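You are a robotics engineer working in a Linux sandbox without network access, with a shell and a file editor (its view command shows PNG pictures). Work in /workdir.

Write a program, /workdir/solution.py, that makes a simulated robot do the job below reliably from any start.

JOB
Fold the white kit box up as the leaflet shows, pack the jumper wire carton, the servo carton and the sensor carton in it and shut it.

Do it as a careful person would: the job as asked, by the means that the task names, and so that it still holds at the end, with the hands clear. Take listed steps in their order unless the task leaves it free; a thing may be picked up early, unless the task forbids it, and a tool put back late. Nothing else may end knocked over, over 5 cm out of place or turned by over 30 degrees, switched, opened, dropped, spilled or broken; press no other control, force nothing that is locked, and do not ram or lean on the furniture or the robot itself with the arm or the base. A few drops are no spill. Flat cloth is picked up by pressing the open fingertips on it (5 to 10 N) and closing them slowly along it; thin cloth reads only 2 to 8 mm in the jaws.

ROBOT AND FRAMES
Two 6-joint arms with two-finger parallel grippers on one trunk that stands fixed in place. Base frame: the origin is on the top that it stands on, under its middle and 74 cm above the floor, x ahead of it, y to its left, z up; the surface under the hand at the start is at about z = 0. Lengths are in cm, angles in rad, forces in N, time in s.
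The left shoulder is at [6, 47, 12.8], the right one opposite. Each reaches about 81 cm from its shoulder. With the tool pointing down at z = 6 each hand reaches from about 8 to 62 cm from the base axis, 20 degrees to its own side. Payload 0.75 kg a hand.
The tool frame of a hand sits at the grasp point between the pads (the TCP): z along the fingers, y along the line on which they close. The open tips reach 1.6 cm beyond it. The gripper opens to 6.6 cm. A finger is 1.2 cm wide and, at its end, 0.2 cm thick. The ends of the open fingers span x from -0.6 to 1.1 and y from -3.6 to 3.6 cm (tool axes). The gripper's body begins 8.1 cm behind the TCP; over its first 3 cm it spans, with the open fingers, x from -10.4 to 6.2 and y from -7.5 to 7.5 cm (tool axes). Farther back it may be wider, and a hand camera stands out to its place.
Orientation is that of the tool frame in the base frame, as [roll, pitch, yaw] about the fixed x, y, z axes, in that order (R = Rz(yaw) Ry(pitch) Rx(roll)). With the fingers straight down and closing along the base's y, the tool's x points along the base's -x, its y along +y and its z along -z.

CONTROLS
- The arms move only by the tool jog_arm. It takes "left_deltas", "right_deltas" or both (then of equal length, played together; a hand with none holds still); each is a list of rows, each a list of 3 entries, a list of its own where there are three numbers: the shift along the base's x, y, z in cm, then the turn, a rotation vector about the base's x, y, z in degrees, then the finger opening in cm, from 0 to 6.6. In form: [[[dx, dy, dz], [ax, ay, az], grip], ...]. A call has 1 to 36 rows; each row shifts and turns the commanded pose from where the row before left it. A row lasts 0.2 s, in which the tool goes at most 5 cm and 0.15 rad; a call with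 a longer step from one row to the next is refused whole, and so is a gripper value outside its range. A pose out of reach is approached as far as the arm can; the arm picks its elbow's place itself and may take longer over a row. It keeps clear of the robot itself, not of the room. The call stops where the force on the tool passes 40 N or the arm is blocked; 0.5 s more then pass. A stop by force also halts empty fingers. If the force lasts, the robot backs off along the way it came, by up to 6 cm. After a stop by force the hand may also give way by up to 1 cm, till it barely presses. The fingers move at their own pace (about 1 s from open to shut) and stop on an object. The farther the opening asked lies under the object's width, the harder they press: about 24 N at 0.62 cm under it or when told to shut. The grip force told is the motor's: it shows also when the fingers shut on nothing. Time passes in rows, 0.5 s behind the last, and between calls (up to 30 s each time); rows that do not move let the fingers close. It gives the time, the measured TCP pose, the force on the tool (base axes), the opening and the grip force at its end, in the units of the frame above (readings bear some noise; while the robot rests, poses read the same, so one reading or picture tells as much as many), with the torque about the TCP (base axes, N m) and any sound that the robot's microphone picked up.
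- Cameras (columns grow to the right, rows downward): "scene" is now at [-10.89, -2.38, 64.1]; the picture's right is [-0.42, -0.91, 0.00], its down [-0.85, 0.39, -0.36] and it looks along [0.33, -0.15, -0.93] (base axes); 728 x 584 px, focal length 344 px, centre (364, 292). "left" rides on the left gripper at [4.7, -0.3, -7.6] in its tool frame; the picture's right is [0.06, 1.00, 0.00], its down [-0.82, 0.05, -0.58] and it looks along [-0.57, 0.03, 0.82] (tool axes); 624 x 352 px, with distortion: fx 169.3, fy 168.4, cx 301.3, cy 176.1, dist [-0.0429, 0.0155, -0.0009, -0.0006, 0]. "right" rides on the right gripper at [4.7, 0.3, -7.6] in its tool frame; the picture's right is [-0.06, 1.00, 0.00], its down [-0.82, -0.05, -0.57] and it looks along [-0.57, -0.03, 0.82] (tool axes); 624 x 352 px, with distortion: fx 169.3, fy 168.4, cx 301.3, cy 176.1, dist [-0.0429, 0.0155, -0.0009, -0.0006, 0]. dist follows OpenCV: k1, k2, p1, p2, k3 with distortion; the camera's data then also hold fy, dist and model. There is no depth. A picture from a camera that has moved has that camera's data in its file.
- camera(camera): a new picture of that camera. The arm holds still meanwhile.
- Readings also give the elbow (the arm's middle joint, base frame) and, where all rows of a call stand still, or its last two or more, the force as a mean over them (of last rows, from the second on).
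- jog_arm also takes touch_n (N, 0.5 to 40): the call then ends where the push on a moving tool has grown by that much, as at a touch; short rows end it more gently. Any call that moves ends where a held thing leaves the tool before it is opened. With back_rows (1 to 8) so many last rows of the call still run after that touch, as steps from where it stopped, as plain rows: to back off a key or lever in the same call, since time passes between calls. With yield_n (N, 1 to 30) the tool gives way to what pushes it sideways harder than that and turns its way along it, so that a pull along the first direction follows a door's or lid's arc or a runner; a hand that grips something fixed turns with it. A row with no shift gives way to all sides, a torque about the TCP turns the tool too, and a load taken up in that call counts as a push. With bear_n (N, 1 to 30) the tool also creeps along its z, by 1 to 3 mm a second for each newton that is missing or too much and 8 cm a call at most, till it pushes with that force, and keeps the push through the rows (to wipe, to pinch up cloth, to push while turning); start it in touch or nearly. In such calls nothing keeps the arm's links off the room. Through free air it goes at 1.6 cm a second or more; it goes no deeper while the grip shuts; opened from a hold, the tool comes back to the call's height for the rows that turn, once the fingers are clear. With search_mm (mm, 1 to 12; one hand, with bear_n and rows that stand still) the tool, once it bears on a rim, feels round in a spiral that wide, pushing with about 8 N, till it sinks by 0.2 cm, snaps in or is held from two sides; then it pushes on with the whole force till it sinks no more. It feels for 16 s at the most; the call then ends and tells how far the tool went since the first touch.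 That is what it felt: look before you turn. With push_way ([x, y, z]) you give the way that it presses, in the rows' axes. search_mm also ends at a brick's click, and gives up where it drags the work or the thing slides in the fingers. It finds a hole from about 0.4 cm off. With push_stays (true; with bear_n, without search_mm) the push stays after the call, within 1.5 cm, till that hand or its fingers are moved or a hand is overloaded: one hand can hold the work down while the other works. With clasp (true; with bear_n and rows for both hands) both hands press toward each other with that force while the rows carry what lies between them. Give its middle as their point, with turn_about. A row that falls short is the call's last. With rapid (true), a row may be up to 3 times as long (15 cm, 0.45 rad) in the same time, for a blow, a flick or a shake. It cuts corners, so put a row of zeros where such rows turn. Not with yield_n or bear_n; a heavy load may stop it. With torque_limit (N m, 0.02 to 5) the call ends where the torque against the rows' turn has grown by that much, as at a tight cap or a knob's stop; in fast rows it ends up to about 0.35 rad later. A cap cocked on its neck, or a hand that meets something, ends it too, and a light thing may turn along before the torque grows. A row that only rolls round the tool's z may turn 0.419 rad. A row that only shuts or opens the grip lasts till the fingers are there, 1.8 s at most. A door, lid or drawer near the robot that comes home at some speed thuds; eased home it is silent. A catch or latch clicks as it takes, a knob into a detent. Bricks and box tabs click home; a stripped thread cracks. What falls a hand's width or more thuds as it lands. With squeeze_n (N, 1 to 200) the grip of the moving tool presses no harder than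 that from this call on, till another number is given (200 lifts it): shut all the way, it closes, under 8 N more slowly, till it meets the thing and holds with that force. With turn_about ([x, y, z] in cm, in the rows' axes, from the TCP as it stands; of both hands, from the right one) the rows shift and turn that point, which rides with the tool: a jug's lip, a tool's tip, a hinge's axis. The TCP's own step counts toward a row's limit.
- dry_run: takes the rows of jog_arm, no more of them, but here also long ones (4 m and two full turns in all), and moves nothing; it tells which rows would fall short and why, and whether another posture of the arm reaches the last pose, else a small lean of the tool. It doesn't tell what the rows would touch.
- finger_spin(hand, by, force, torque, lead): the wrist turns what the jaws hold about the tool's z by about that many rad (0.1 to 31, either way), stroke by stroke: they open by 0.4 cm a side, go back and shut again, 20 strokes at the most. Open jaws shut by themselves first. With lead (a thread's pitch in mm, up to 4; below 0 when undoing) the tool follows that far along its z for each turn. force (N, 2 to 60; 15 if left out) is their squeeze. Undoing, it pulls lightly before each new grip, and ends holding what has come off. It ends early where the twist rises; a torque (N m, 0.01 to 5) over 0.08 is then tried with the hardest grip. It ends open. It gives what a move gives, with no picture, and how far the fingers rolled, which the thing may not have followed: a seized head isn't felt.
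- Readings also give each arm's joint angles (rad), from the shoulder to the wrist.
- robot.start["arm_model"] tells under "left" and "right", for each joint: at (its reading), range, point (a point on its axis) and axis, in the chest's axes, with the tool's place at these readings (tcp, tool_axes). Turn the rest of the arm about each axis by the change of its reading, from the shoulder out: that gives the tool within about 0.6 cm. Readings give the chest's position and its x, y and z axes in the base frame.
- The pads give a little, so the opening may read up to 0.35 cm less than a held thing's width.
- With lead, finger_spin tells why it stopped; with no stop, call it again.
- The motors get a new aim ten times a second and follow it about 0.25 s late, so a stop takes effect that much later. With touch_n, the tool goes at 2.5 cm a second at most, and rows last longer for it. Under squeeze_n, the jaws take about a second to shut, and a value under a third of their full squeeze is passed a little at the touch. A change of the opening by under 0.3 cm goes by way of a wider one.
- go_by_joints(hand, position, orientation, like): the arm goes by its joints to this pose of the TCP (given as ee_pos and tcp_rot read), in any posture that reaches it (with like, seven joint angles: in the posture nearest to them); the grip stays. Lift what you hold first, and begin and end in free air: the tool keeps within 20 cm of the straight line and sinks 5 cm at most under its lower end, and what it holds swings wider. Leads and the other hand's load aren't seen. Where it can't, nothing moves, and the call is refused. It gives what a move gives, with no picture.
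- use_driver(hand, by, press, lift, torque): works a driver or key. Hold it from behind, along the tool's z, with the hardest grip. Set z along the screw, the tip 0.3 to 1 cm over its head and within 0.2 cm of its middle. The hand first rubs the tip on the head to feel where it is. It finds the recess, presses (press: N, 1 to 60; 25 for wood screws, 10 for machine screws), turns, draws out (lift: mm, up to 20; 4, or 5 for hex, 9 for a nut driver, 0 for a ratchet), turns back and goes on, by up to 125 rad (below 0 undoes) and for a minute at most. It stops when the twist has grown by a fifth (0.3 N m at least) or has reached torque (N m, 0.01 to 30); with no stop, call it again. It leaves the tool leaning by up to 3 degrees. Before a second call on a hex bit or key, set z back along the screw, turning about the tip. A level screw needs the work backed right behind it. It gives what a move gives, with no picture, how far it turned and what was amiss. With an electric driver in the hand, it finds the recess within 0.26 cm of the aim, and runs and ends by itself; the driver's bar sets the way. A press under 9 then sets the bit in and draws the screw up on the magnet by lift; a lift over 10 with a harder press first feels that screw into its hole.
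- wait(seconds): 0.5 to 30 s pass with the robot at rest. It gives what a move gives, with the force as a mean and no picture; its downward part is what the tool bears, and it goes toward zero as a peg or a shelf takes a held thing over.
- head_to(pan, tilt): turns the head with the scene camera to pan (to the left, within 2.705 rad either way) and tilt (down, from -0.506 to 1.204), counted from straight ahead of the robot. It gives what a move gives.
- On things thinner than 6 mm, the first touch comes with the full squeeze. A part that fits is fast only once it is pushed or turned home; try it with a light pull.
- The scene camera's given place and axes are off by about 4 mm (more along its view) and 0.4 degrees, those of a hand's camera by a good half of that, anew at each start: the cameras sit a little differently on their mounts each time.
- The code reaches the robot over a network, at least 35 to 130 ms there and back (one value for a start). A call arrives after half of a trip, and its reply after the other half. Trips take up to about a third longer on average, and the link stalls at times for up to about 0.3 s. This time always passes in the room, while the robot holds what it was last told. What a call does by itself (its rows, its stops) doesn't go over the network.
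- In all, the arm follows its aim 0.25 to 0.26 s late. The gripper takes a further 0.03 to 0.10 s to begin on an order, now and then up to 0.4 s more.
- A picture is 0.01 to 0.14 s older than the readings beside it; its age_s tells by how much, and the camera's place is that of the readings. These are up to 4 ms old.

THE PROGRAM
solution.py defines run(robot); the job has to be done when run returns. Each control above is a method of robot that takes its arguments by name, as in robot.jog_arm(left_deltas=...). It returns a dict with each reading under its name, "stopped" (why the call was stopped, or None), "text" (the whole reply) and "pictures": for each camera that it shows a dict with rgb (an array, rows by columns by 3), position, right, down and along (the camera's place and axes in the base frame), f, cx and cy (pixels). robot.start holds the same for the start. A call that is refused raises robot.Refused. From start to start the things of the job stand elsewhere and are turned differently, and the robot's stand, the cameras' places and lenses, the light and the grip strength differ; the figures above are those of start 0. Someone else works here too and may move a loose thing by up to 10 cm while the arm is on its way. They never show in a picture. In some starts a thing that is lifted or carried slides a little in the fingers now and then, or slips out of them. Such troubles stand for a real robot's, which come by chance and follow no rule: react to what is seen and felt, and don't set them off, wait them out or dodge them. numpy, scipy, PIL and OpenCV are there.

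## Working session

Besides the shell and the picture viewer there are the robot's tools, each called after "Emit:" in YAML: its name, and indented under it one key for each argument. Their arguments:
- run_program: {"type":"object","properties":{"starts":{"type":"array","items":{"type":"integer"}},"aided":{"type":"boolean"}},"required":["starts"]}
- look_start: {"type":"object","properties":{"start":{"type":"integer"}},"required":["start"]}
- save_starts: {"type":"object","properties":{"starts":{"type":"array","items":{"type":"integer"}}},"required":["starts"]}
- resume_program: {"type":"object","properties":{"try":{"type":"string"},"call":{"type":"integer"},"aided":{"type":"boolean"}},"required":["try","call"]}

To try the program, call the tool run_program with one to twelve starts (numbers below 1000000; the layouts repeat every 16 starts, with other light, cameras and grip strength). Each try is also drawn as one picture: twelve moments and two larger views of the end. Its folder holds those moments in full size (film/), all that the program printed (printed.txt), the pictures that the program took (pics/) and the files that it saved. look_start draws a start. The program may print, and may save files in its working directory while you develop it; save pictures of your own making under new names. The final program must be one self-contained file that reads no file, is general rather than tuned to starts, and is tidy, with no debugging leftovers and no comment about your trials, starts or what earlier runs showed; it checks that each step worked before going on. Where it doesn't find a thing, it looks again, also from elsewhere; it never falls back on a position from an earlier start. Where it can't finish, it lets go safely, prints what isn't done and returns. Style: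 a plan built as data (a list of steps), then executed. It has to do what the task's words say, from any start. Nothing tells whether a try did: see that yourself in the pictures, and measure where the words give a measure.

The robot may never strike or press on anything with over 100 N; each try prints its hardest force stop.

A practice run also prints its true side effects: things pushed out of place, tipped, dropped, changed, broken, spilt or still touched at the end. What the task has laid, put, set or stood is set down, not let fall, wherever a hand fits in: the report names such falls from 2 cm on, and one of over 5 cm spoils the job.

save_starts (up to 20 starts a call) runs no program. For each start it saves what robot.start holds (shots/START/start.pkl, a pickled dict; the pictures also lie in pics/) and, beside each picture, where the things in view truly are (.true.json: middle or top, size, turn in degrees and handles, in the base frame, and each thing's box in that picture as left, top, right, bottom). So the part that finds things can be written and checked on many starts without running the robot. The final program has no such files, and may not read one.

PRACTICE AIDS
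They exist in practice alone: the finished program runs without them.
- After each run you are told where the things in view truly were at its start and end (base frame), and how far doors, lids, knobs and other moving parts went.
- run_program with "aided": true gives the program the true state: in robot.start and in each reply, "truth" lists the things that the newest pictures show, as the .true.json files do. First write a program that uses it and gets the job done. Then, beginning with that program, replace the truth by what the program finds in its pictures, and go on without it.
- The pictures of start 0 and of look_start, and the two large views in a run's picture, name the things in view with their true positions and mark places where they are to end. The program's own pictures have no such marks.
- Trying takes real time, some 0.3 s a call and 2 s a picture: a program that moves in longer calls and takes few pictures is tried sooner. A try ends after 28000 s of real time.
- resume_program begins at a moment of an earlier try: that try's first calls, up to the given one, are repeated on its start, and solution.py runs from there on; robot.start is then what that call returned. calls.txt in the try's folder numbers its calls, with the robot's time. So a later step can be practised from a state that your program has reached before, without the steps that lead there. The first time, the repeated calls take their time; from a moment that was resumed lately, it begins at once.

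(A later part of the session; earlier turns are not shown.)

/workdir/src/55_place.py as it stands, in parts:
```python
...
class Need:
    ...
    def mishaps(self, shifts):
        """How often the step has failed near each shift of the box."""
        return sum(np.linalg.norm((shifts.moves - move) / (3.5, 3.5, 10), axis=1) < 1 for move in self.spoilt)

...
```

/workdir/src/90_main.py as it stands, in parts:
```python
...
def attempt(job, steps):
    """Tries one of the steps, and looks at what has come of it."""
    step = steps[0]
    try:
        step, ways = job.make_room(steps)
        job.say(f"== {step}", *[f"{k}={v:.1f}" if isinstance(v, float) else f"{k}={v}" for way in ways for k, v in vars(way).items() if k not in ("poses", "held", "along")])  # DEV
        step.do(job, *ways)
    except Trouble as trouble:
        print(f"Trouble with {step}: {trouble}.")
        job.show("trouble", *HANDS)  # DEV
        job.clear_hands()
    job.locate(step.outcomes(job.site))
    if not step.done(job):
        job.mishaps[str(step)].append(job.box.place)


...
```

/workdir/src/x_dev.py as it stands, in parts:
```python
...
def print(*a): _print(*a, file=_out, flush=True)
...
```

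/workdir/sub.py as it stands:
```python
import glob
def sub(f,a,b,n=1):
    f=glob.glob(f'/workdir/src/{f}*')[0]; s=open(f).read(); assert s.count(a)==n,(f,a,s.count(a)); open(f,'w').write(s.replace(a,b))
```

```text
truly, at the start (base frame, cm): white kit box middle [5.8, 18.9, 0.2], turned 21.0 degrees; jumper wire carton middle [5.4, -13.5, 0.9], turned -39.0 degrees; white kit box inside top [5.8, 19.0, 0.3], turned 21.0 degrees; servo carton middle [9.8, -23.6, 1.0], turned 174.0 degrees; sensor carton middle [31.8, -8.1, 1.0], turned -96.0 degrees; label printer power button middle [43.1, -35.2, 8.3], slid to -0.0 (shut 0.0, open 0.2); box leaflet middle [36.7, 23.8, 13.3], turned -94.0 degrees; label printer middle [51.9, -32.0, 6.5], turned -92.0 degrees; white kit box right front ear middle [20.8, 12.5, 0.2], turned to -0.0 degrees (shut 90.0, open 0.0); white kit box inner wall middle [11.9, 3.0, 0.2], turned to -0.0 degrees (shut 90.0, open 0.0); white kit box right side middle [16.8, 23.0, 0.2], turned to 0.0 degrees (shut 90.0, open 0.0); white kit box wall top middle [10.9, 5.7, 0.2], turned to -0.0 degrees (shut 90.0, open 0.0); white kit box front wall middle [9.8, 8.4, 0.2], turned to -0.0 degrees (shut 90.0, open 0.0); white kit box right back ear middle [12.8, 33.5, 0.2], turned to 0.0 degrees (shut 90.0, open 0.0); white kit box left front ear middle [-1.1, 4.2, 0.2], turned to -0.0 degrees (shut 90.0, open 0.0); white kit box back wall middle [1.8, 29.4, 0.2], turned to -0.0 degrees (shut 90.0, open 0.0)
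truly, at the end (base frame, cm): white kit box middle [23.7, -25.7, 0.2], turned 20.0 degrees; jumper wire carton middle [20.1, -25.6, 1.2], turned -70.0 degrees; white kit box inside top [23.7, -25.5, 0.3], turned 20.0 degrees; servo carton middle [25.3, -20.7, 1.3], turned 110.0 degrees; sensor carton middle [27.8, -27.5, 1.3], turned -70.0 degrees; white kit box wall top middle [26.5, -33.5, 5.3], turned to 80.6 degrees (shut 90.0, open 0.0); white kit box left front ear middle [20.7, -35.6, 2.7], turned to 89.6 degrees (shut 90.0, open 0.0); white kit box front wall middle [26.7, -33.8, 2.7], turned to 89.5 degrees (shut 90.0, open 0.0); white kit box inner wall middle [26.4, -33.2, 2.9], turned to 98.5 degrees (shut 90.0, open 0.0); white kit box left side middle [15.1, -28.7, 2.7], turned to 90.0 degrees (shut 90.0, open 0.0); label printer power button middle [43.1, -35.2, 8.3], slid to -0.0 (shut 0.0, open 0.2); box leaflet middle [36.7, 23.8, 13.3], turned -94.0 degrees; white kit box right side middle [32.3, -22.6, 2.7], turned to 90.0 degrees (shut 90.0, open 0.0); white kit box left back ear middle [15.0, -19.9, 2.7], turned to 89.7 degrees (shut 90.0, open 0.0); white kit box right back ear middle [26.8, -15.7, 2.7], turned to 89.6 degrees (shut 90.0, open 0.0); label printer middle [51.9, -32.0, 6.5], turned -92.0 degrees
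truly, parts that move: label printer power button slides from 0 (shut) to 2 (open) mm: -0 at the start, -0 to -0 on the way, -0 at the end; white kit box right front ear turns from 90 (shut) to 0 (open) degrees: -0 at the start, -78.2 to 150.4 on the way, 89.6 at the end; white kit box inner wall turns from 90 (shut) to 0 (open) degrees: -0 at the start, -1.5 to 110.2 on the way, 98.5 at the end; white kit box right side turns from 90 (shut) to 0 (open) degrees: 0 at the start, 0 to 160.8 on the way, 90 at the end; white kit box wall top turns from 90 (shut) to 0 (open) degrees: -0 at the start, -0 to 95.5 on the way, 80.6 at the end; white kit box front wall turns from 90 (shut) to 0 (open) degrees: -0 at the start, -0.1 to 90.5 on the way, 89.5 at the end; white kit box right back ear turns from 90 (shut) to 0 (open) degrees: 0 at the start, -78.2 to 150.6 on the way, 89.6 at the end; white kit box left front ear turns from 90 (shut) to 0 (open) degrees: -0 at the start, -73 to 151.2 on the way, 89.6 at the end
Traceback (most recent call last):
  File "solution.py", line 2240, in run
    pickle.dump(A.log, open("log.pkl", "wb")); pickle.dump(A.hist, open("state.pkl", "wb"))
                                               ~~~~~~~~~~~^^^^^^^^^^^^^^^^^^^^^^^^^^^^^^^^^
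_pickle.PicklingError: Can't pickle <class '<run_path>.Bend'>: import of module '<run_path>' failed

start 26: the program crashed; ended at 1376 s after 556 calls; force stops 1, the hardest at 44 N; side effects: pack box roll is still touched; picture: runs/072_start26/film.png
truly, at the start (base frame, cm): white kit box middle [14.5, -20.1, 0.2], turned -155.0 degrees; jumper wire carton middle [1.6, 15.2, 0.9], turned -109.0 degrees; white kit box inside top [14.6, -20.2, 0.3], turned -155.0 degrees; servo carton middle [17.4, 7.2, 1.0], turned 154.0 degrees; sensor carton middle [30.9, 11.1, 1.0], turned 46.0 degrees; white kit box left front ear middle [20.3, -4.9, 0.2], turned to -0.0 degrees (shut 90.0, open 0.0); white kit box left lid wing middle [33.6, -35.7, 0.2], turned to 0.0 degrees (shut 90.0, open 0.0); white kit box left side middle [25.1, -15.1, 0.2], turned to 0.0 degrees (shut 90.0, open 0.0); white kit box left back ear middle [29.8, -25.2, 0.2], turned to 0.0 degrees (shut 90.0, open 0.0); white kit box front wall middle [9.7, -9.9, 0.2], turned to -0.0 degrees (shut 90.0, open 0.0); white kit box wall top middle [8.5, -7.3, 0.2], turned to -0.0 degrees (shut 90.0, open 0.0); white kit box lid middle [23.8, -39.9, 0.2], turned to 0.0 degrees (shut 90.0, open 0.0); white kit box inner wall middle [7.3, -4.7, 0.2], turned to -0.0 degrees (shut 90.0, open 0.0); white kit box lid flap middle [28.2, -49.2, 0.2], turned to 0.0 degrees (shut 90.0, open 0.0); white kit box back wall middle [19.3, -30.2, 0.2], turned to -0.0 degrees (shut 90.0, open 0.0); white kit box right lid wing middle [14.3, -44.8, 0.2], turned to 0.0 degrees (shut 90.0, open 0.0)
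truly, at the end (base frame, cm): white kit box middle [25.6, 4.3, 0.2], turned 179.0 degrees; jumper wire carton middle [22.2, 3.0, 1.2], turned -91.0 degrees; white kit box inside top [25.6, 4.1, 0.3], turned 179.0 degrees; servo carton middle [28.7, 0.2, 1.3], turned -90.0 degrees; sensor carton middle [29.0, 7.4, 1.3], turned -91.0 degrees; white kit box wall top middle [25.8, 12.6, 5.2], turned to 94.1 degrees (shut 90.0, open 0.0); white kit box lid flap middle [25.2, -27.8, 0.9], turned to 19.5 degrees (shut 90.0, open 0.0); white kit box front wall middle [25.8, 13.0, 2.7], turned to 89.5 degrees (shut 90.0, open 0.0); white kit box inner wall middle [25.8, 12.3, 2.7], turned to 85.1 degrees (shut 90.0, open 0.0); white kit box right front ear middle [19.6, 12.7, 2.7], turned to 89.6 degrees (shut 90.0, open 0.0); white kit box left front ear middle [32.0, 12.5, 2.7], turned to 89.6 degrees (shut 90.0, open 0.0); white kit box lid middle [25.3, -17.6, 0.2], turned to 0.0 degrees (shut 90.0, open 0.0); white kit box right side middle [16.5, 4.4, 2.7], turned to 90.1 degrees (shut 90.0, open 0.0); white kit box left lid wing middle [33.7, -18.1, 2.1], turned to 99.9 degrees (shut 90.0, open 0.0); white kit box right lid wing middle [17.0, -17.8, 2.1], turned to 100.1 degrees (shut 90.0, open 0.0); white kit box left side middle [34.8, 4.2, 2.7], turned to 90.2 degrees (shut 90.0, open 0.0)
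truly, parts that move: white kit box left front ear turns from 90 (shut) to 0 (open) degrees: -0 at the start, -76.9 to 150.2 on the way, 89.6 at the end; white kit box left lid wing turns from 90 (shut) to 0 (open) degrees: 0 at the start, 0 to 169.6 on the way, 99.9 at the end; white kit box left side turns from 90 (shut) to 0 (open) degrees: 0 at the start, 0 to 160.4 on the way, 90.2 at the end; white kit box left back ear turns from 90 (shut) to 0 (open) degrees: 0 at the start, -76.8 to 151.1 on the way, 89.7 at the end; white kit box front wall turns from 90 (shut) to 0 (open) degrees: -0 at the start, -0.4 to 90.5 on the way, 89.5 at the end; white kit box wall top turns from 90 (shut) to 0 (open) degrees: -0 at the start, -0.3 to 97.5 on the way, 94.1 at the end; white kit box lid turns from 90 (shut) to 0 (open) degrees: 0 at the start, -0.5 to 0.1 on the way, 0 at the end; white kit box inner wall turns from 90 (shut) to 0 (open) degrees: -0 at the start, -0 to 110.6 on the way, 85.1 at the end
Traceback (most recent call last):
  File "solution.py", line 2240, in run
    pickle.dump(A.log, open("log.pkl", "wb")); pickle.dump(A.hist, open("state.pkl", "wb"))
                                               ~~~~~~~~~~~^^^^^^^^^^^^^^^^^^^^^^^^^^^^^^^^^
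_pickle.PicklingError: Can't pickle <class '<run_path>.Bend'>: import of module '<run_path>' failed

start 27: the program crashed; ended at 1217 s after 450 calls; force stops 0; side effects: none; picture: runs/072_start27/film.png
truly, at the start (base frame, cm): white kit box middle [21.5, -9.0, 0.2], turned 169.0 degrees; jumper wire carton middle [17.0, 19.0, 0.9], turned 63.0 degrees; white kit box inside top [21.5, -9.2, 0.3], turned 169.0 degrees; servo carton middle [33.4, 22.4, 1.0], turned -151.0 degrees; sensor carton middle [0.1, 13.8, 1.0], turned 147.0 degrees; white kit box left front ear middle [35.1, -0.2, 0.2], turned to -0.0 degrees (shut 90.0, open 0.0); white kit box left side middle [33.0, -11.2, 0.2], turned to 0.0 degrees (shut 90.0, open 0.0); white kit box front wall middle [23.6, 2.0, 0.2], turned to -0.0 degrees (shut 90.0, open 0.0); white kit box wall top middle [24.2, 4.8, 0.2], turned to -0.0 degrees (shut 90.0, open 0.0); white kit box inner wall middle [24.7, 7.6, 0.2], turned to -0.0 degrees (shut 90.0, open 0.0); white kit box left back ear middle [30.9, -22.2, 0.2], turned to 0.0 degrees (shut 90.0, open 0.0); white kit box back wall middle [19.4, -20.0, 0.2], turned to -0.0 degrees (shut 90.0, open 0.0); white kit box right front ear middle [12.2, 4.3, 0.2], turned to -0.0 degrees (shut 90.0, open 0.0); white kit box right side middle [10.0, -6.8, 0.2], turned to 0.0 degrees (shut 90.0, open 0.0); white kit box left lid wing middle [27.8, -32.9, 0.2], turned to 0.0 degrees (shut 90.0, open 0.0); white kit box right back ear middle [7.9, -17.8, 0.2], turned to 0.0 degrees (shut 90.0, open 0.0)
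truly, at the end (base frame, cm): white kit box middle [22.1, 9.1, 0.2], turned -178.0 degrees; jumper wire carton middle [18.7, 7.7, 1.2], turned 92.0 degrees; white kit box inside top [22.1, 8.9, 0.3], turned -178.0 degrees; servo carton middle [25.4, 5.2, 1.3], turned 92.0 degrees; sensor carton middle [25.0, 12.2, 1.3], turned 92.0 degrees; white kit box wall top middle [21.8, 17.4, 5.2], turned to 94.9 degrees (shut 90.0, open 0.0); white kit box front wall middle [21.8, 17.8, 2.7], turned to 89.5 degrees (shut 90.0, open 0.0); white kit box inner wall middle [21.8, 17.1, 2.7], turned to 84.3 degrees (shut 90.0, open 0.0); label printer power button middle [-13.0, 35.2, 8.3], slid to -0.0 (shut 0.0, open 0.2); white kit box lid flap middle [22.4, 2.2, 21.8], turned to 6.6 degrees (shut 90.0, open 0.0); white kit box left side middle [31.3, 9.5, 2.7], turned to 90.0 degrees (shut 90.0, open 0.0); white kit box right side middle [13.0, 8.7, 2.7], turned to 90.0 degrees (shut 90.0, open 0.0)
truly, parts that move: white kit box left front ear turns from 90 (shut) to 0 (open) degrees: -0 at the start, -77.8 to 149.3 on the way, 89.6 at the end; white kit box left side turns from 90 (shut) to 0 (open) degrees: 0 at the start, 0 to 160.7 on the way, 90 at the end; white kit box front wall turns from 90 (shut) to 0 (open) degrees: -0 at the start, -0.1 to 90.5 on the way, 89.5 at the end; white kit box wall top turns from 90 (shut) to 0 (open) degrees: -0 at the start, -0.5 to 97.9 on the way, 94.9 at the end; white kit box inner wall turns from 90 (shut) to 0 (open) degrees: -0 at the start, -0.3 to 108.1 on the way, 84.3 at the end; white kit box left back ear turns from 90 (shut) to 0 (open) degrees: 0 at the start, -77.7 to 151.5 on the way, 88.6 at the end; white kit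 box back wall turns from 90 (shut) to 0 (open) degrees: -0 at the start, -0.9 to 90.5 on the way, 49.9 at the end; white kit box right front ear turns from 90 (shut) to 0 (open) degrees: -0 at the start, -76 to 148.3 on the way, 89.6 at the end
Traceback (most recent call last):
  File "solution.py", line 2240, in run
    pickle.dump(A.log, open("log.pkl", "wb")); pickle.dump(A.hist, open("state.pkl", "wb"))
                                               ~~~~~~~~~~~^^^^^^^^^^^^^^^^^^^^^^^^^^^^^^^^^
_pickle.PicklingError: Can't pickle <class '<run_path>.Bend'>: import of module '<run_path>' failed

start 28: the program crashed; ended at 1348 s after 550 calls; force stops 0; side effects: pack servo was dropped, not set down; servo carton was let fall 5 cm into its place; picture: runs/072_start28/film.png
truly, at the start (base frame, cm): white kit box middle [23.5, -13.5, 0.2], turned 177.0 degrees; jumper wire carton middle [20.2, 21.8, 0.9], turned 170.0 degrees; white kit box inside top [23.5, -13.6, 0.3], turned 177.0 degrees; servo carton middle [29.6, 11.6, 1.0], turned 106.0 degrees; sensor carton middle [-0.1, 14.7, 1.0], turned 62.0 degrees; white kit box left front ear middle [35.8, -2.8, 0.2], turned to -0.0 degrees (shut 90.0, open 0.0); white kit box left side middle [35.2, -14.0, 0.2], turned to 0.0 degrees (shut 90.0, open 0.0); white kit box front wall middle [24.1, -2.3, 0.2], turned to -0.0 degrees (shut 90.0, open 0.0); white kit box wall top middle [24.2, 0.6, 0.2], turned to -0.0 degrees (shut 90.0, open 0.0); white kit box inner wall middle [24.3, 3.5, 0.2], turned to -0.0 degrees (shut 90.0, open 0.0); white kit box left back ear middle [34.7, -25.2, 0.2], turned to 0.0 degrees (shut 90.0, open 0.0); white kit box back wall middle [23.0, -24.7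, 0.2], turned to -0.0 degrees (shut 90.0, open 0.0); white kit box right front ear middle [12.4, -1.7, 0.2], turned to -0.0 degrees (shut 90.0, open 0.0); white kit box right side middle [11.8, -12.9, 0.2], turned to 0.0 degrees (shut 90.0, open 0.0); white kit box right back ear middle [11.3, -24.1, 0.2], turned to 0.0 degrees (shut 90.0, open 0.0); white kit box left lid wing middle [33.2, -36.2, 0.2], turned to 0.0 degrees (shut 90.0, open 0.0)
truly, at the end (base frame, cm): white kit box middle [25.1, -6.0, 0.2], turned -171.0 degrees; jumper wire carton middle [22.1, -8.1, 1.2], turned 101.0 degrees; white kit box inside top [25.1, -6.2, 0.3], turned -171.0 degrees; servo carton middle [29.0, -9.6, 1.3], turned 99.0 degrees; sensor carton middle [27.9, -2.5, 1.3], turned 100.0 degrees; white kit box lid flap middle [28.4, -28.2, 15.0], turned to 81.5 degrees (shut 90.0, open 0.0); white kit box right lid wing middle [19.5, -24.6, 8.5], turned to 100.8 degrees (shut 90.0, open 0.0); white kit box lid middle [27.9, -24.6, 7.1], turned to 46.3 degrees (shut 90.0, open 0.0); white kit box left lid wing middle [36.0, -22.0, 8.5], turned to 97.8 degrees (shut 90.0, open 0.0); white kit box right back ear middle [20.1, -15.2, 2.7], turned to 89.7 degrees (shut 90.0, open 0.0); white kit box back wall middle [26.8, -17.1, 0.4], turned to 5.5 degrees (shut 90.0, open 0.0); white kit box left back ear middle [32.5, -13.3, 2.7], turned to 90.0 degrees (shut 90.0, open 0.0); label printer power button middle [-18.0, 40.2, 8.3], slid to -0.0 (shut 0.0, open 0.2); white kit box right side middle [16.0, -7.4, 2.7], turned to 90.0 degrees (shut 90.0, open 0.0)
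truly, parts that move: white kit box left front ear turns from 90 (shut) to 0 (open) degrees: -0 at the start, -75.7 to 149.6 on the way, 89.6 at the end; white kit box left side turns from 90 (shut) to 0 (open) degrees: 0 at the start, 0 to 160 on the way, 90.3 at the end; white kit box front wall turns from 90 (shut) to 0 (open) degrees: -0 at the start, -0.1 to 90.5 on the way, 89.5 at the end; white kit box wall top turns from 90 (shut) to 0 (open) degrees: -0 at the start, -0 to 96.9 on the way, 93.1 at the end; white kit box inner wall turns from 90 (shut) to 0 (open) degrees: -0 at the start, -1.2 to 110.1 on the way, 86.1 at the end; white kit box left back ear turns from 90 (shut) to 0 (open) degrees: 0 at the start, -75.7 to 151.4 on the way, 90 at the end; white kit box back wall turns from 90 (shut) to 0 (open) degrees: -0 at the start, -1.5 to 90.5 on the way, 5.5 at the end; white kit box right front ear turns from 90 (shut) to 0 (open) degrees: -0 at the start, -73.6 to 149.4 on the way, 89.6 at the end
Traceback (most recent call last):
  File "solution.py", line 2240, in run
    pickle.dump(A.log, open("log.pkl", "wb")); pickle.dump(A.hist, open("state.pkl", "wb"))
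                                               ~~~~~~~~~~~^^^^^^^^^^^^^^^^^^^^^^^^^^^^^^^^^
_pickle.PicklingError: Can't pickle <class '<run_path>.Bend'>: import of module '<run_path>' failed

start 29: the program crashed; ended at 1139 s after 414 calls; force stops 0; side effects: none; picture: runs/072_start29/film.png
truly, at the start (base frame, cm): white kit box middle [18.2, 14.5, 0.2], turned -1.0 degrees; jumper wire carton middle [11.3, -16.4, 0.9], turned -61.0 degrees; white kit box inside top [18.2, 14.6, 0.3], turned -1.0 degrees; servo carton middle [1.3, -18.0, 1.0], turned -139.0 degrees; sensor carton middle [31.7, -15.8, 1.0], turned 161.0 degrees; box leaflet middle [48.7, 17.9, 13.3], turned -70.0 degrees; white kit box right side middle [29.9, 14.3, 0.2], turned to 0.0 degrees (shut 90.0, open 0.0); white kit box right front ear middle [29.8, 3.1, 0.2], turned to -0.0 degrees (shut 90.0, open 0.0); white kit box right back ear middle [30.1, 25.5, 0.2], turned to 0.0 degrees (shut 90.0, open 0.0); white kit box front wall middle [18.1, 3.2, 0.2], turned to -0.0 degrees (shut 90.0, open 0.0); white kit box wall top middle [18.0, 0.3, 0.2], turned to -0.0 degrees (shut 90.0, open 0.0); white kit box inner wall middle [18.0, -2.5, 0.2], turned to -0.0 degrees (shut 90.0, open 0.0); white kit box back wall middle [18.4, 25.7, 0.2], turned to -0.0 degrees (shut 90.0, open 0.0); white kit box right lid wing middle [29.2, 36.6, 0.2], turned to 0.0 degrees (shut 90.0, open 0.0); white kit box left side middle [6.5, 14.6, 0.2], turned to 0.0 degrees (shut 90.0, open 0.0); white kit box left front ear middle [6.4, 3.4, 0.2], turned to -0.0 degrees (shut 90.0, open 0.0)
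truly, at the end (base frame, cm): white kit box middle [22.8, -7.1, 0.2], turned 0.0 degrees; white kit box inside top [22.8, -6.9, 0.3], turned 0.0 degrees; label printer power button middle [48.1, -40.2, 8.3], slid to -0.0 (shut 0.0, open 0.2); white kit box wall top middle [22.8, -15.5, 5.2], turned to 94.8 degrees (shut 90.0, open 0.0); white kit box front wall middle [22.8, -15.8, 2.7], turned to 89.5 degrees (shut 90.0, open 0.0); white kit box inner wall middle [22.8, -15.1, 2.7], turned to 84.4 degrees (shut 90.0, open 0.0); white kit box lid flap middle [22.8, -14.6, 2.7], turned to 85.7 degrees (shut 90.0, open 0.0); label printer middle [56.9, -37.0, 6.5], turned -92.0 degrees; box leaflet middle [48.7, 17.9, 13.3], turned -70.0 degrees; white kit box lid middle [22.8, -6.4, 5.0], turned to 94.0 degrees (shut 90.0, open 0.0); white kit box left side middle [13.6, -7.1, 2.7], turned to 90.2 degrees (shut 90.0, open 0.0); white kit box left lid wing middle [14.3, -6.7, 3.0], turned to 97.1 degrees (shut 90.0, open 0.0)
truly, parts that move: white kit box right side turns from 90 (shut) to 0 (open) degrees: 0 at the start, 0 to 158.8 on the way, 90.2 at the end; white kit box right front ear turns from 90 (shut) to 0 (open) degrees: -0 at the start, -72 to 149.4 on the way, 89.6 at the end; white kit box right back ear turns from 90 (shut) to 0 (open) degrees: 0 at the start, -71.9 to 150.8 on the way, 89.5 at the end; white kit box front wall turns from 90 (shut) to 0 (open) degrees: -0 at the start, -0.1 to 90.5 on the way, 89.5 at the end; white kit box wall top turns from 90 (shut) to 0 (open) degrees: -0 at the start, -0 to 97.5 on the way, 94.8 at the end; white kit box inner wall turns from 90 (shut) to 0 (open) degrees: -0 at the start, -1.2 to 110.5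 on the way, 84.4 at the end; white kit box back wall turns from 90 (shut) to 0 (open) degrees: -0 at the start, -1.1 to 90.5 on the way, 87.7 at the end; white kit box right lid wing turns from 90 (shut) to 0 (open) degrees: 0 at the start, 0 to 166.9 on the way, 100 at the end
Traceback (most recent call last):
  File "solution.py", line 2240, in run
    pickle.dump(A.log, open("log.pkl", "wb")); pickle.dump(A.hist, open("state.pkl", "wb"))
                                               ~~~~~~~~~~~^^^^^^^^^^^^^^^^^^^^^^^^^^^^^^^^^
_pickle.PicklingError: Can't pickle <class '<run_path>.Bend'>: import of module '<run_path>' failed

start 31: the program crashed; ended at 1508 s after 582 calls; force stops 0; side effects: none; picture: runs/072_start31/film.png
truly, at the start (base frame, cm): white kit box middle [1.4, 18.8, 0.2], turned -9.0 degrees; jumper wire carton middle [16.9, -19.2, 0.9], turned 63.0 degrees; white kit box inside top [1.5, 18.9, 0.3], turned -9.0 degrees; servo carton middle [3.8, -12.8, 1.0], turned -64.0 degrees; sensor carton middle [18.1, -0.1, 1.0], turned -112.0 degrees; box leaflet middle [39.2, 32.3, 13.3], turned -104.0 degrees; white kit box right back ear middle [14.7, 28.0, 0.2], turned to 0.0 degrees (shut 90.0, open 0.0); white kit box right side middle [13.0, 16.9, 0.2], turned to 0.0 degrees (shut 90.0, open 0.0); label printer power button middle [43.1, -35.2, 8.3], slid to -0.0 (shut 0.0, open 0.2); label printer middle [51.9, -32.0, 6.5], turned -92.0 degrees; white kit box right front ear middle [11.2, 5.8, 0.2], turned to -0.0 degrees (shut 90.0, open 0.0); white kit box right lid wing middle [15.4, 39.1, 0.2], turned to 0.0 degrees (shut 90.0, open 0.0); white kit box back wall middle [3.2, 29.9, 0.2], turned to -0.0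 degrees (shut 90.0, open 0.0); white kit box lid middle [4.8, 40.4, 0.2], turned to 0.0 degrees (shut 90.0, open 0.0); white kit box inner wall middle [-1.2, 2.0, 0.2], turned to -0.0 degrees (shut 90.0, open 0.0); white kit box wall top middle [-0.8, 4.8, 0.2], turned to -0.0 degrees (shut 90.0, open 0.0)
truly, at the end (base frame, cm): white kit box middle [22.8, -1.7, 0.2], turned 45.0 degrees; white kit box inside top [22.7, -1.6, 0.3], turned 45.0 degrees; box leaflet middle [39.2, 32.3, 13.3], turned -104.0 degrees; label printer power button middle [43.1, -35.3, 8.3], slid to -0.0 (shut 0.0, open 0.2); label printer middle [51.9, -32.0, 6.5], turned -92.0 degrees; white kit box wall top middle [28.7, -7.6, 5.2], turned to 94.9 degrees (shut 90.0, open 0.0); white kit box left side middle [16.3, -8.1, 2.7], turned to 90.0 degrees (shut 90.0, open 0.0); white kit box front wall middle [28.9, -7.9, 2.7], turned to 89.5 degrees (shut 90.0, open 0.0); white kit box left lid wing middle [16.6, -7.3, 3.0], turned to 100.4 degrees (shut 90.0, open 0.0); white kit box inner wall middle [28.4, -7.3, 2.7], turned to 84.3 degrees (shut 90.0, open 0.0); white kit box lid flap middle [28.1, -7.0, 2.5], turned to 85.1 degrees (shut 90.0, open 0.0)
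truly, parts that move: white kit box right back ear turns from 90 (shut) to 0 (open) degrees: 0 at the start, -78.3 to 150 on the way, 89.5 at the end; white kit box right side turns from 90 (shut) to 0 (open) degrees: 0 at the start, 0 to 160.8 on the way, 90.1 at the end; label printer power button slides from 0 (shut) to 2 (open) mm: -0 at the start, -0 to -0 on the way, -0 at the end; white kit box right front ear turns from 90 (shut) to 0 (open) degrees: -0 at the start, -78.3 to 149.7 on the way, 89.6 at the end; white kit box right lid wing turns from 90 (shut) to 0 (open) degrees: 0 at the start, 0 to 169.9 on the way, 97.9 at the end; white kit box back wall turns from 90 (shut) to 0 (open) degrees: -0 at the start, -6.8 to 90.5 on the way, 87.7 at the end; white kit box lid turns from 90 (shut) to 0 (open) degrees: 0 at the start, -0.6 to 94.6 on the way, 94.6 at the end; white kit box inner wall turns from 90 (shut) to 0 (open) degrees: -0 at the start, -1.1 to 110.2 on the way, 84.3 at the end
Traceback (most recent call last):
  File "solution.py", line 2240, in run
    pickle.dump(A.log, open("log.pkl", "wb")); pickle.dump(A.hist, open("state.pkl", "wb"))
                                               ~~~~~~~~~~~^^^^^^^^^^^^^^^^^^^^^^^^^^^^^^^^^
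_pickle.PicklingError: Can't pickle <class '<run_path>.Bend'>: import of module '<run_path>' failed
```

```bash
cd /workdir
python3 - <<'E'
from sub import sub
sub('55','job.mishaps[step]','job.mishaps[str(step)]'); sub('60','job.mishaps[self]','job.mishaps[str(self)]'); sub('90','job.mishaps[step]','job.mishaps[str(step)]')
E
for d in runs/072*; do echo "$d: $(grep -E '^(Trouble|Giving|Not done|[A-Za-z]*Error)' $d/out.txt | cut -c1-105 | sed 's/Trouble with //' | uniq -c | tr -s ' ' | tr '\n' '|')"; done
```

```text
runs/072_start16:  1 the sensor carton: the sensor carton isn't where it was.|
runs/072_start18: 
runs/072_start19:  1 the far side: the sensor carton isn't where it was.| 1 the far wing: the box isn't where it was.| 1 the flap: a move was stopped (stopped in row 14 (left hand): the force on the tool passed it| 3 the lid: the box isn't where it was.| 1 the lid: the fingers have missed the card.| 1 RuntimeError: enough|
runs/072_start21: 
runs/072_start22:  1 the servo carton: the servo carton isn't where it was.| 1 the flap: a move was stopped (stopped in row 14 (left hand): the force on the tool passed it|
runs/072_start24:  1 the inner wall: a move was stopped (stopped in row 4 (right hand): the force on the tool pas| 2 the inner wall: a move was stopped (stopped in row 6 (right hand): the force on the tool pas| 1 the inner wall: a move was stopped (stopped in row 7 (right hand): the force on the tool pas| 1 the inner wall: a move was stopped (stopped in row 5 (right hand): the force on the tool pas| 1 the inner wall: a move was stopped (stopped in row 7 (right hand): the force on the tool pas| 1 the inner wall: a move was stopped (stopped in row 6 (right hand): the force on the tool pas| 1 RuntimeError: enough|
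runs/072_start25:  1 the near wing: its edge can't be caught.| 6 the lid: there is no room for the lid.| 1 RuntimeError: enough|
runs/072_start26:  1 the servo carton: the fingers have missed the servo carton.| 1 the flap: a move was stopped (stopped in row 15 (right hand): the force on the tool passed i| 5 the lid: the fingers have missed the card.| 1 RuntimeError: enough|
runs/072_start27: 
runs/072_start28:  1 the servo carton: the box isn't where it was.| 1 the lid: the box isn't where it was.| 1 the lid: the fingers have missed the card.| 1 the lid: the box isn't where it was.| 1 the lid: there is no room for the lid.| 2 the jumper wire carton: there is no room for the jumper wire carton.| 1 RuntimeError: enough|
runs/072_start29: 
runs/072_start31:  2 the far side: the left hand has no free way.| 1 the far side: the right hand can't reach where it has to go.|
```

```bash
cd /workdir && f() { sed -n "/== the flap/,\$p" runs/072_start$1/out.txt | grep -vE 'leads|find|strayed|plan' | cut -c1-${3:-150} | head -$2; }; echo 26; f 26 12; echo 27; f 27 30; echo 19; f 19 9
```

```text
26
== the flap worth=2.4 hinge=[ 4.   30.04  0.15] yaw=180 lean=26 hand=right
   look#443 l 5/144 bad=0.02 d=[-0.1  0.  -0.1] err(0.90,0.05,-0.3) 
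   look#450 r 38/116 bad=0.00 d=[ 0.  -0.2  0.1] err(0.93,-0.05,0.8) 
   touch [-0.02  0.7  -0.14]
#452 1167s pressed (15.9,3.9,-179.0,t0)   |r [ 3.94 34.23 -0.01] F=[-6 22  2] g=6.61 |l [ 3.95 18.24  0.61] F=[ -2 -16  20] g=0.00
   ! 1175.5 ['stopped in row 15 (right hand): the force on the tool passed its limit at 44 N (the readings are from after th']
Trouble with the flap: a move was stopped (stopped in row 15 (right hand): the force on the tool passed its limit at 44 N (the readings are from after
#456 1176s trouble (15.7,4.7,-177.0,t0) P=20  |l [ 3.99 18.26  0.62] F=[-2 -7 -1] g=0.00 |r [ 4.39 30.59  3.94] F=[ 5 -3  1] g=3.89
   look#465 s 255/465 bad=0.07 d=[-0.3  0.8  1.3] err(0.85,-0.04,0.1) P+40
#465 1190s located (15.7,4.7,-177.0,t0)  
   look#467 l 46/109 bad=0.07 d=[ 0.1 -0.1 -0.2] err(0.93,-0.17,-0.1) P+40
#468 1197s pinched (15.7,4.5,-177.0,t0)   |l [-0.01 -8.34  2.67] F=[-1  3  7] g=0.83
27
== the flap worth=2.5 hinge=[ 0.   30.04  0.15] yaw=180 lean=26 hand=right
   look#381 l 14/148 bad=0.03 d=[-0.   0.1 -0. ] err(-0.01,0.24,0.3) T+4
   look#388 r 45/134 bad=0.00 d=[-0.1 -0.2 -0.3] err(-0.07,0.09,-0.0) T+4
   touch [ 0.06  0.68 -0.2 ]
#390 1079s pressed (22.6,6.9,-178.0,t0)   |r [-0.2  34.21  0.  ] F=[-7 23  7] g=6.60 |l [ 0.09 18.46  0.49] F=[ -1 -10  19] g=0.00
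   look#395 r 48/250 bad=0.03 d=[-0.1  0.1 -0.1] err(-0.13,0.19,-0.1) T+4 P-4
#395 1088s scooped (22.6,6.9,-178.0,t0) P=98 
#396 1090s over -3.4 (22.6,6.9,-178.0,t0) P=118  |r [-0.08 28.67  3.01] F=[-6 11  2] g=3.13
#397 1091s over -0.4 (22.6,6.9,-178.0,t0) P=121  |r [-0.08 28.51  2.96] F=[-5 11  2] g=3.13
#398 1092s over 1.1 (22.6,6.9,-178.0,t0) P=123  |r [-0.14 28.41  2.96] F=[-3  9  1] g=3.13
   look#404 s 324/468 bad=0.06 d=[ 0.1 -0.   0.3] err(-0.03,0.08,0.2) T+3 P-4
#404 1104s located (22.6,7.0,-178.0,t0) P=68 
== the lid worth=2.5 yaw=180 worth=2.5 yaw=180
   look#406 l 97/187 bad=0.07 d=[-0.   0.  -0.2] err(-0.04,0.09,-0.0) T+3 P-4
#410 1115s held (22.6,7.1,-178.0,t0) T=84 I=95  |l [-0.02 -7.54  5.59] F=[-1  3 18] g=5.04
   look#412 r 128/251 bad=0.07 d=[-0.1  0.2 -0.2] err(-0.13,0.20,-0.2) P-3
#413 1121s pinched (22.6,7.1,-178.0,t0) T=88 I=91 P=63  |r [ 0.04 31.19  2.31] F=[-1  2  6] g=0.20
#415 1132s back (22.6,7.2,-178.0,t1) T=95 I=84 L=13  |l [-0.01 -7.47  5.43] F=[-1  1 18] g=5.03 |r [ 0.02 20.08 19.48] F=[-4 12 -2] g=0.18
   look#418 r 97/117 bad=0.12 d=[ 0.   0.1 -0.2] err(-0.01,0.11,-0.4) T-10 I+11 B+15
#420 1160s pushed (22.5,7.3,-178.0,t0) B=90 P=65 L=59  |l [-0.06 -7.38  5.4 ] F=[ 1  1 18] g=5.03 |r [-0.01  0.97  9.98] F=[-6 13  0] g=0.01
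   look#423 l 72/205 bad=0.00 d=[0.2 1.  0. ] err(0.36,0.05,-0.3) T-10 I+11
#424 1169s cupped (22.3,8.4,-178.0,t0) P=70  |l [ 0.06 -5.53 11.51] F=[ 6 14  3] g=4.85
#426 1174s (65, 80) (22.3,8.5,-178.0,t0) P=82 L=63  |l [ 0.03 -5.48 11.  ] F=[ 6 11  2] g=4.45 |r [0.09 8.96 3.99] F=[-3  6 -1] g=0.01
#427 1175s (67, 100) (22.3,8.5,-178.0,t0) P=102  |l [ 0.06 -5.31 10.43] F=[7 9 1] g=3.88 |r [0.1  8.93 4.  ] F=[-3  5 -1] g=0.01
#428 1176s (69, 116) (22.3,8.5,-178.0,t0) P=120 L=68  |l [ 0.08 -5.06  9.84] F=[7 7 1] g=3.36 |r [0.12 8.93 4.01] F=[-2  6  0] g=0.01
#429 1178s (74, 116) (22.4,8.5,-179.0,t0) L=73  |l [ 0.21 -5.49  8.57] F=[ 1 -3  7] g=3.37 |r [0.12 8.92 4.01] F=[-2  5 -1] g=0.01
#430 1180s (76, -42) (22.4,8.5,-178.0,t0) P=115  |l [ 0.13 -5.63  8.02] F=[ 0 -3  5] g=3.39
#431 1182s (78, -25) (22.3,8.6,-178.0,t0) P=102 L=75  |l [-0.02 -5.99  7.89] F=[ -6 -11   0] g=3.50
   ! 1183.1 ['stopped in row 5 (left hand): the held thing left the tool; the commanded pose is now the measured one']
#433 1184s (80, -8) (22.3,8.9,-178.0,t0) B=87 P=86 L=77  |l [ 0.03 -6.17  8.67] F=[ -6 -11  -2] g=3.45
19
== the flap worth=2.5 hinge=[ 0.   30.04  0.15] yaw=180 lean=26 hand=left
   look#424 r 11/154 bad=0.01 d=[-0.1 -0.   0.1] err(0.28,0.29,0.7) Wl+13
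   look#431 l 52/125 bad=0.00 d=[-0.   0.1 -0.1] err(0.28,0.22,0.6) Wl+13
   touch [ 0.01  0.76 -0.19]
#433 1124s pressed (18.1,-8.0,-2.0,t0)   |l [-0.18 34.18  0.02] F=[-4 18  5] g=6.59 |r [-0.16 18.36  0.58] F=[ 0 -8 21] g=0.01
   look#438 l 33/234 bad=0.01 d=[ 0.1 -0.   0.1] err(0.36,0.21,0.7) Wl+13
#438 1133s scooped (18.1,-8.0,-2.0,t0)  
   look#441 l 51/128 bad=0.00 d=[-0.1  0.  -0.1] err(0.27,0.22,0.6) Wl+13
   touch [-0.16  0.7  -0.18]
```

```bash
cd /workdir && f() { sed -n "/$4/,\$p" runs/072_start$1/out.txt | grep -vE 'leads|find|plan' | cut -c1-${3:-150} | sed -n "$2p"; }; echo 27; tail -9 runs/072_start27/out.txt | head -8 | cut -c1-150; echo 19; f 19 12,16 130 "== the flap"; echo 22;  f 22 6,14 130 "== the flap"; python3 - <<'E'
import cv2,glob,numpy as np
from dev import *
a=cv2.imread(sorted(glob.glob('runs/072_start27/film/*'))[-1]); print(a.shape, sorted(glob.glob('runs/072_start27/film/*'))[-3:])
E
```

```text
27
#435 1187s (90, 8) (22.3,8.9,-178.0,t0) P=50 L=87  |l [ 0.05 -6.51  6.87] F=[ -5 -11   1] g=3.32
#441 1202s leant (22.2,8.9,-178.0,t0) P=-18 L=92  |l [ 0.04 -6.65  5.63] F=[ 2  1 12] g=3.40
   find 0.44 21.7 6.4 185
   leads [ 0.   -0.98 -0.98 -0.96 -0.63]
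   look#450 s 176/359 bad=0.10 d=[-0.5 -2.1  1.2] err(0.05,-2.74,0.9) T-10 I+11 B+36 P+81 L+38
#450 1217s located (22.1,9.1,-178.0,t0) bl=89 B=50 P=7 L=55 
The box is folded, packed and shut.
#450 1217s END (22.1,9.1,-178.0,t0)  
19
   ! 1147.6 ['stopped in row 14 (left hand): the force on the tool passed its limit at 44 N (the readings are from after the']
Trouble with the flap: a move was stopped (stopped in row 14 (left hand): the force on the tool passed its limit at 44 N (the read
#447 1148s trouble (18.1,-8.4,-2.0,t0) P=8  |l [-0.   31.81  2.85] F=[ 3 -4  4] g=3.26 |r [-0.13 18.23  0.6 ] F=[1 1 3] g=0.01
   look#456 s 454/464 bad=0.04 d=[ 0.  -0.3 -0.1] err(0.32,0.31,0.5) Wl+13 P-7
#456 1162s located (18.1,-8.4,-2.0,t0)  
22
#381 1007s pressed (22.2,-6.8,-1.0,t0)   |l [-0.14 34.2   0.02] F=[-7 20  3] g=6.63 |r [ 0.04 18.4   0.54] F=[ 1 -5 24] g=0.01
   ! 1015.1 ['stopped in row 14 (left hand): the force on the tool passed its limit at 44 N (the readings are from after the']
Trouble with the flap: a move was stopped (stopped in row 14 (left hand): the force on the tool passed its limit at 44 N (the read
#385 1015s trouble (22.2,-7.1,-1.0,t0) P=10  |l [ 0.19 31.59  3.23] F=[ 3 -3  3] g=4.90 |r [ 0.16 18.24  0.58] F=[1 0 2] g=0.01
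   look#394 s 440/467 bad=0.04 d=[ 0.  -0.4 -0.3] err(0.08,-0.06,-0.2) I-3 P-10
#394 1031s located (22.2,-7.1,-1.0,t0)  
== the flap worth=2.5 hinge=[ 0.   30.04  0.15] yaw=180 lean=26 hand=left
   look#396 r 17/154 bad=0.02 d=[-0.1  0.   0. ] err(0.02,-0.02,-0.1) I-3 P-10
   strayed? 0.56 0.56
(400, 640, 3) ['runs/072_start27/film/09_973s.png', 'runs/072_start27/film/10_1069s.png', 'runs/072_start27/film/11_1217s.png']
```

```bash
cd /workdir
f() { sed -n "/$4/,\$p" runs/072_start$1/out.txt | grep -vE 'leads|plan|^   !' | cut -c1-${3:-150} | sed -n "$2p"; }; echo 28; f 28 1,19 135 "== the lid"; echo 19; f 19 1,18 120 "== the lid"; grep -h strayed runs/072*/out.txt | awk '{d=$3-1.15*$2; if (d>-0.01) printf "%s/%s ", $2,$3; n++} END {print n}'
```

```text
28
== the lid worth=2.5 yaw=180 worth=2.5 yaw=180
   look#412 l 108/190 bad=0.10 d=[-0.3 -0.  -0.4] err(-0.43,-0.06,-0.6) T+3 Wr-5
#415 1031s held (21.2,5.1,-177.0,t0)   |l [-0.05 -7.47  5.61] F=[ 4  3 16] g=5.02
   look#417 r 113/232 bad=0.03 d=[ 0.1  0.1 -0.2] err(-0.37,-0.05,-0.7) Wr-5
#418 1037s pinched (21.2,5.1,-177.0,t1) T=88 I=92 P=68  |r [-0.03 30.94  2.42] F=[2 1 8] g=0.19
#420 1048s back (21.2,5.2,-177.0,t1) T=91 I=88 L=13  |l [-0.14 -7.45  5.47] F=[ 0 -1 16] g=5.04 |r [ 0.03 19.91 19.46] F=[-4 11 -3] g=0
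   look#423 r 90/114 bad=0.13 d=[0.1 0.  0.2] err(-0.32,-0.11,-0.5) T-8 I+8 B+16 Wr-5
#425 1076s pushed (21.1,5.3,-177.0,t0) T=95 I=84 B=90 P=65 L=58  |l [-0.18 -7.41  5.39] F=[ 0 -1 15] g=5.04 |r [ 0.11  1.13 10.05] F=[-
   look#428 l 68/208 bad=0.00 d=[-0.1  1.2  0.2] err(-0.23,0.04,-0.3) T-11 I+11 L+5 Wr-4
#429 1084s cupped (21.0,6.4,-177.0,t0) P=68 L=61  |l [ 0.1  -5.64 11.45] F=[ 5 14  2] g=4.75
#431 1089s (65, 80) (21.0,6.4,-177.0,t0) B=89 P=77 L=66  |l [ 0.11 -5.5  10.9 ] F=[ 4 12  3] g=4.46 |r [0.03 9.26 3.84] F=[ 1 -1 -1] g=
#432 1091s (67, 100) (21.1,6.4,-177.0,t0) P=94 L=69  |l [ 0.11 -5.29 10.21] F=[ 4 11  0] g=3.87 |r [0.12 9.33 3.82] F=[ 0 -1 -2] g=0.00
#433 1092s (69, 116) (21.1,6.4,-177.0,t0) P=108  |l [ 0.11 -5.11  9.72] F=[5 8 1] g=3.30 |r [0.14 9.34 3.82] F=[-1  1 -2] g=0.00
#434 1094s (74, 116) (21.1,6.4,-177.0,t0) L=74  |l [ 0.13 -5.4   8.52] F=[1 0 6] g=3.30 |r [0.14 9.34 3.83] F=[-1  1 -2] g=0.00
#435 1095s (76, -42) (21.1,6.4,-177.0,t0) P=107 L=77  |l [ 0.16 -5.61  7.96] F=[ 0 -2  6] g=3.23
#436 1097s (78, -25) (21.0,6.5,-177.0,t0) B=87 P=90 L=79  |l [ 0.06 -5.94  7.99] F=[-5 -9  0] g=3.45
#437 1099s (80, -8) (21.0,6.5,-177.0,t0)   |l [ 0.09 -6.    8.42] F=[ -4 -10   5] g=3.41
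#438 1100s (85, 5) (21.0,6.5,-177.0,t0)   |l [ 0.13 -5.95  8.73] F=[ -5 -14  17] g=3.32
#439 1102s (90, 8) (21.1,6.5,-177.0,t0)   |l [ 0.13 -5.91  8.76] F=[ -8 -21  28] g=3.23
19
== the lid worth=2.5 yaw=180 worth=2.5 yaw=180
   look#491 r 65/188 bad=0.08 d=[-0.1  0.2  0.4] err(0.18,0.54,0.1) Wl+13
#494 1228s held (21.9,-6.7,-1.0,t0) T=85 I=94  |r [-0.01 -7.56  5.81] F=[ 2  3 19] g=5.03
   look#496 l 113/213 bad=0.04 d=[ 0.1 -0.4 -0.2] err(0.25,0.15,-0.0) T-4 I+3 Wl+13 P+3
#497 1234s pinched (21.9,-6.7,-1.0,t0) T=90 I=89 P=68  |l [-0.03 30.96  2.34] F=[ 3 -2  6] g=0.20
#499 1245s back (21.9,-6.8,-2.0,t1) T=95 I=84 L=13  |l [ 0.07 19.88 19.44] F=[-3 12 -4] g=0.19 |r [-0.11 -7.29  5.64] F=
   look#502 l 61/110 bad=0.25 d=[-0.   0.1 -0.1] err(0.20,0.40,0.8) T-11 I+11 B+16 Wl+13
#504 1272s pushed (21.9,-6.9,-1.0,t0) L=58 B=90 P=65  |l [ 0.09  0.93 10.05] F=[-5 13  0] g=0.01 |r [-0.07 -7.35  5.62] 
   look#507 r 0/209 bad=0.05 d=[0. 0. 0.] err(0.50,1.90,0.8) T-11 I+11 L+6 Wl+12 P+4
#508 1280s cupped (21.7,-7.2,-2.0,t0) L=64 P=76  |r [ 0.05 -5.67 11.06] F=[ 5 12  2] g=4.72
#510 1285s (65, 80) (21.8,-7.0,-2.0,t0) L=68 B=89 P=80  |l [-0.08  9.07  4.07] F=[ 1 -3  1] g=0.01 |r [ 0.12 -5.61 10.54
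#511 1287s (67, 100) (21.8,-7.0,-2.0,t0) L=71 P=100  |l [-0.07  9.1   4.05] F=[ 1 -2  0] g=0.01 |r [ 0.14 -5.45  9.79] F
#512 1288s (69, 116) (21.7,-7.0,-2.0,t0) L=74 P=115  |l [-0.01  9.14  4.01] F=[ 1 -1  1] g=0.01 |r [ 0.13 -5.31  9.34] F
#513 1289s (74, 116) (21.7,-7.0,-2.0,t0) L=78  |l [-0.01  9.16  4.  ] F=[ 2 -1  0] g=0.01 |r [ 0.08 -5.54  8.54] F=[ 0 -
#514 1291s (76, -42) (21.7,-6.9,-2.0,t0) P=104  |r [ 0.02 -5.75  8.  ] F=[ 1 -4  4] g=3.76
#516 1293s (78, -25) (21.7,-6.9,-2.0,t0) L=79 B=86 P=92  |r [ 0.06 -6.08  8.17] F=[ -5 -11  -1] g=3.16
#517 1295s (80, -8) (21.7,-7.0,-2.0,t0) P=89  |r [ 0.16 -6.12  8.53] F=[ -5 -10   4] g=3.35
#518 1296s (85, 5) (21.7,-7.0,-2.0,t0)   |r [ 0.16 -6.09  8.86] F=[ -6 -16  16] g=3.27
0.41/0.50 0.36/0.51 0.34/0.56 0.34/0.51 0.37/0.50 0.32/0.39 0.09/0.46 0.33/0.49 0.21/0.24 0.17/0.20 0.16/0.23 0.17/0.22 0.16/0.22 128
```

```bash
cd /workdir && g() { grep -vE 'leads|plan|   find' runs/072_start$1/out.txt | grep -B$3 -A$4 -m1 "$2" | cut -c1-${5:-125}; echo; }; g 19 "far wing: the box isn" 2 2;  g 28 "servo carton: the box isn" 4 12; g 26 "missed the servo" 2 0; g 16 "sensor carton isn" 1 0; g 22 "servo carton isn" 1 0; g 19 "sensor carton isn" 1 0
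```

```text
   look#379 l 12/108 bad=0.14 d=[0.  0.  0.2] err(1.53,0.57,-0.5) Wl-35
   strayed? 0.36 0.51
Trouble with the far wing: the box isn't where it was.
#380 998s trouble (15.7,-3.7,12.0,t0)   |l [10.18 25.98  2.4 ] F=[-3  7  2] g=6.58 |r [-3.77 26.09  0.73] F=[-1  2 14] g=0.00
   look#385 s 426/475 bad=0.03 d=[-1.1 -0.7  1. ] err(0.33,0.31,0.5) 

   near Lying(p=array([29.19, 11.61,  0.  ]), yaw=105.59916973114014) [29.6, 11.6, 1.0] 106.0
#250 674s gripped (17.2,-10.9,-176.0,t0)   |r [ 13.4  -21.94   0.64] F=[-8 14  1] g=3.84
   look#253 r 4/206 bad=0.33 d=[ 0.1 -0.   0.2] err(0.36,4.48,4.7) T+4 I-3
   strayed? 0.09 0.46
Trouble with the servo carton: the box isn't where it was.
#254 683s trouble (16.7,-15.6,179.0,t0) I=98  |l [  8.24 -55.79  23.43] F=[ 1 -1  0] g=5.22 |r [3.05 4.29 7.24] F=[  6 -12  -
   look#257 s 256/426 bad=0.05 d=[-0.7 -4.9 -5.2] err(-0.36,-0.40,-0.5) T+4 I-3
#257 690s located (16.7,-15.6,179.0,t0)  
   aside servo carton right 0 0 Lying(p=array([16.,  6.,  0.]), yaw=np.float64(93.72181534767151))
   near Lying(p=array([ 20.39, -15.16,   0.  ]), yaw=94.22024393081665) [20.8, -15.2, 1.3] -86.0
#263 701s gripped (17.2,-15.5,178.0,t0)   |r [ 3.88 -0.9   0.61] F=[-2  4  4] g=3.83
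   held None
#267 706s down (17.2,-15.6,178.0,t0)   |r [ -1.   -21.86   0.58] F=[ 0 -4  5] g=3.83
   look#271 s 245/428 bad=0.01 d=[ 0.5  0.  -1.2] err(-0.34,-0.36,-0.8) T+4 I-3
#271 714s located (17.2,-15.6,178.0,t0)  
== the servo carton worth=2.5 hand=right flip=0 end=0 lean=0
   near Lying(p=array([15.94,  5.89,  0.  ]), yaw=94.34925413131714) [16.4, 5.7, 1.0] -86.0

   near Lying(p=array([30.41, 47.97,  0.  ]), yaw=154.6972885131836) [29.7, 48.0, 1.0] 154.0
#344 899s gripped (18.1,-10.6,-178.0,t0)   |l [ 13.17 -58.02   0.54] F=[0 0 3] g=0.02
Trouble with the servo carton: the fingers have missed the servo carton.

   near Lying(p=array([ 13.34, -30.77,   0.  ]), yaw=137.7020034790039) [13.7, -31.1, 1.0] -42.0
Trouble with the sensor carton: the sensor carton isn't where it was.

   near None [25.4, -20.7, 1.0] 128.0
Trouble with the servo carton: the servo carton isn't where it was.

   near Lying(p=array([24.15,  7.98,  0.  ]), yaw=87.5553207397461) [23.8, 8.1, 1.0] -92.0
Trouble with the far side: the sensor carton isn't where it was.
```

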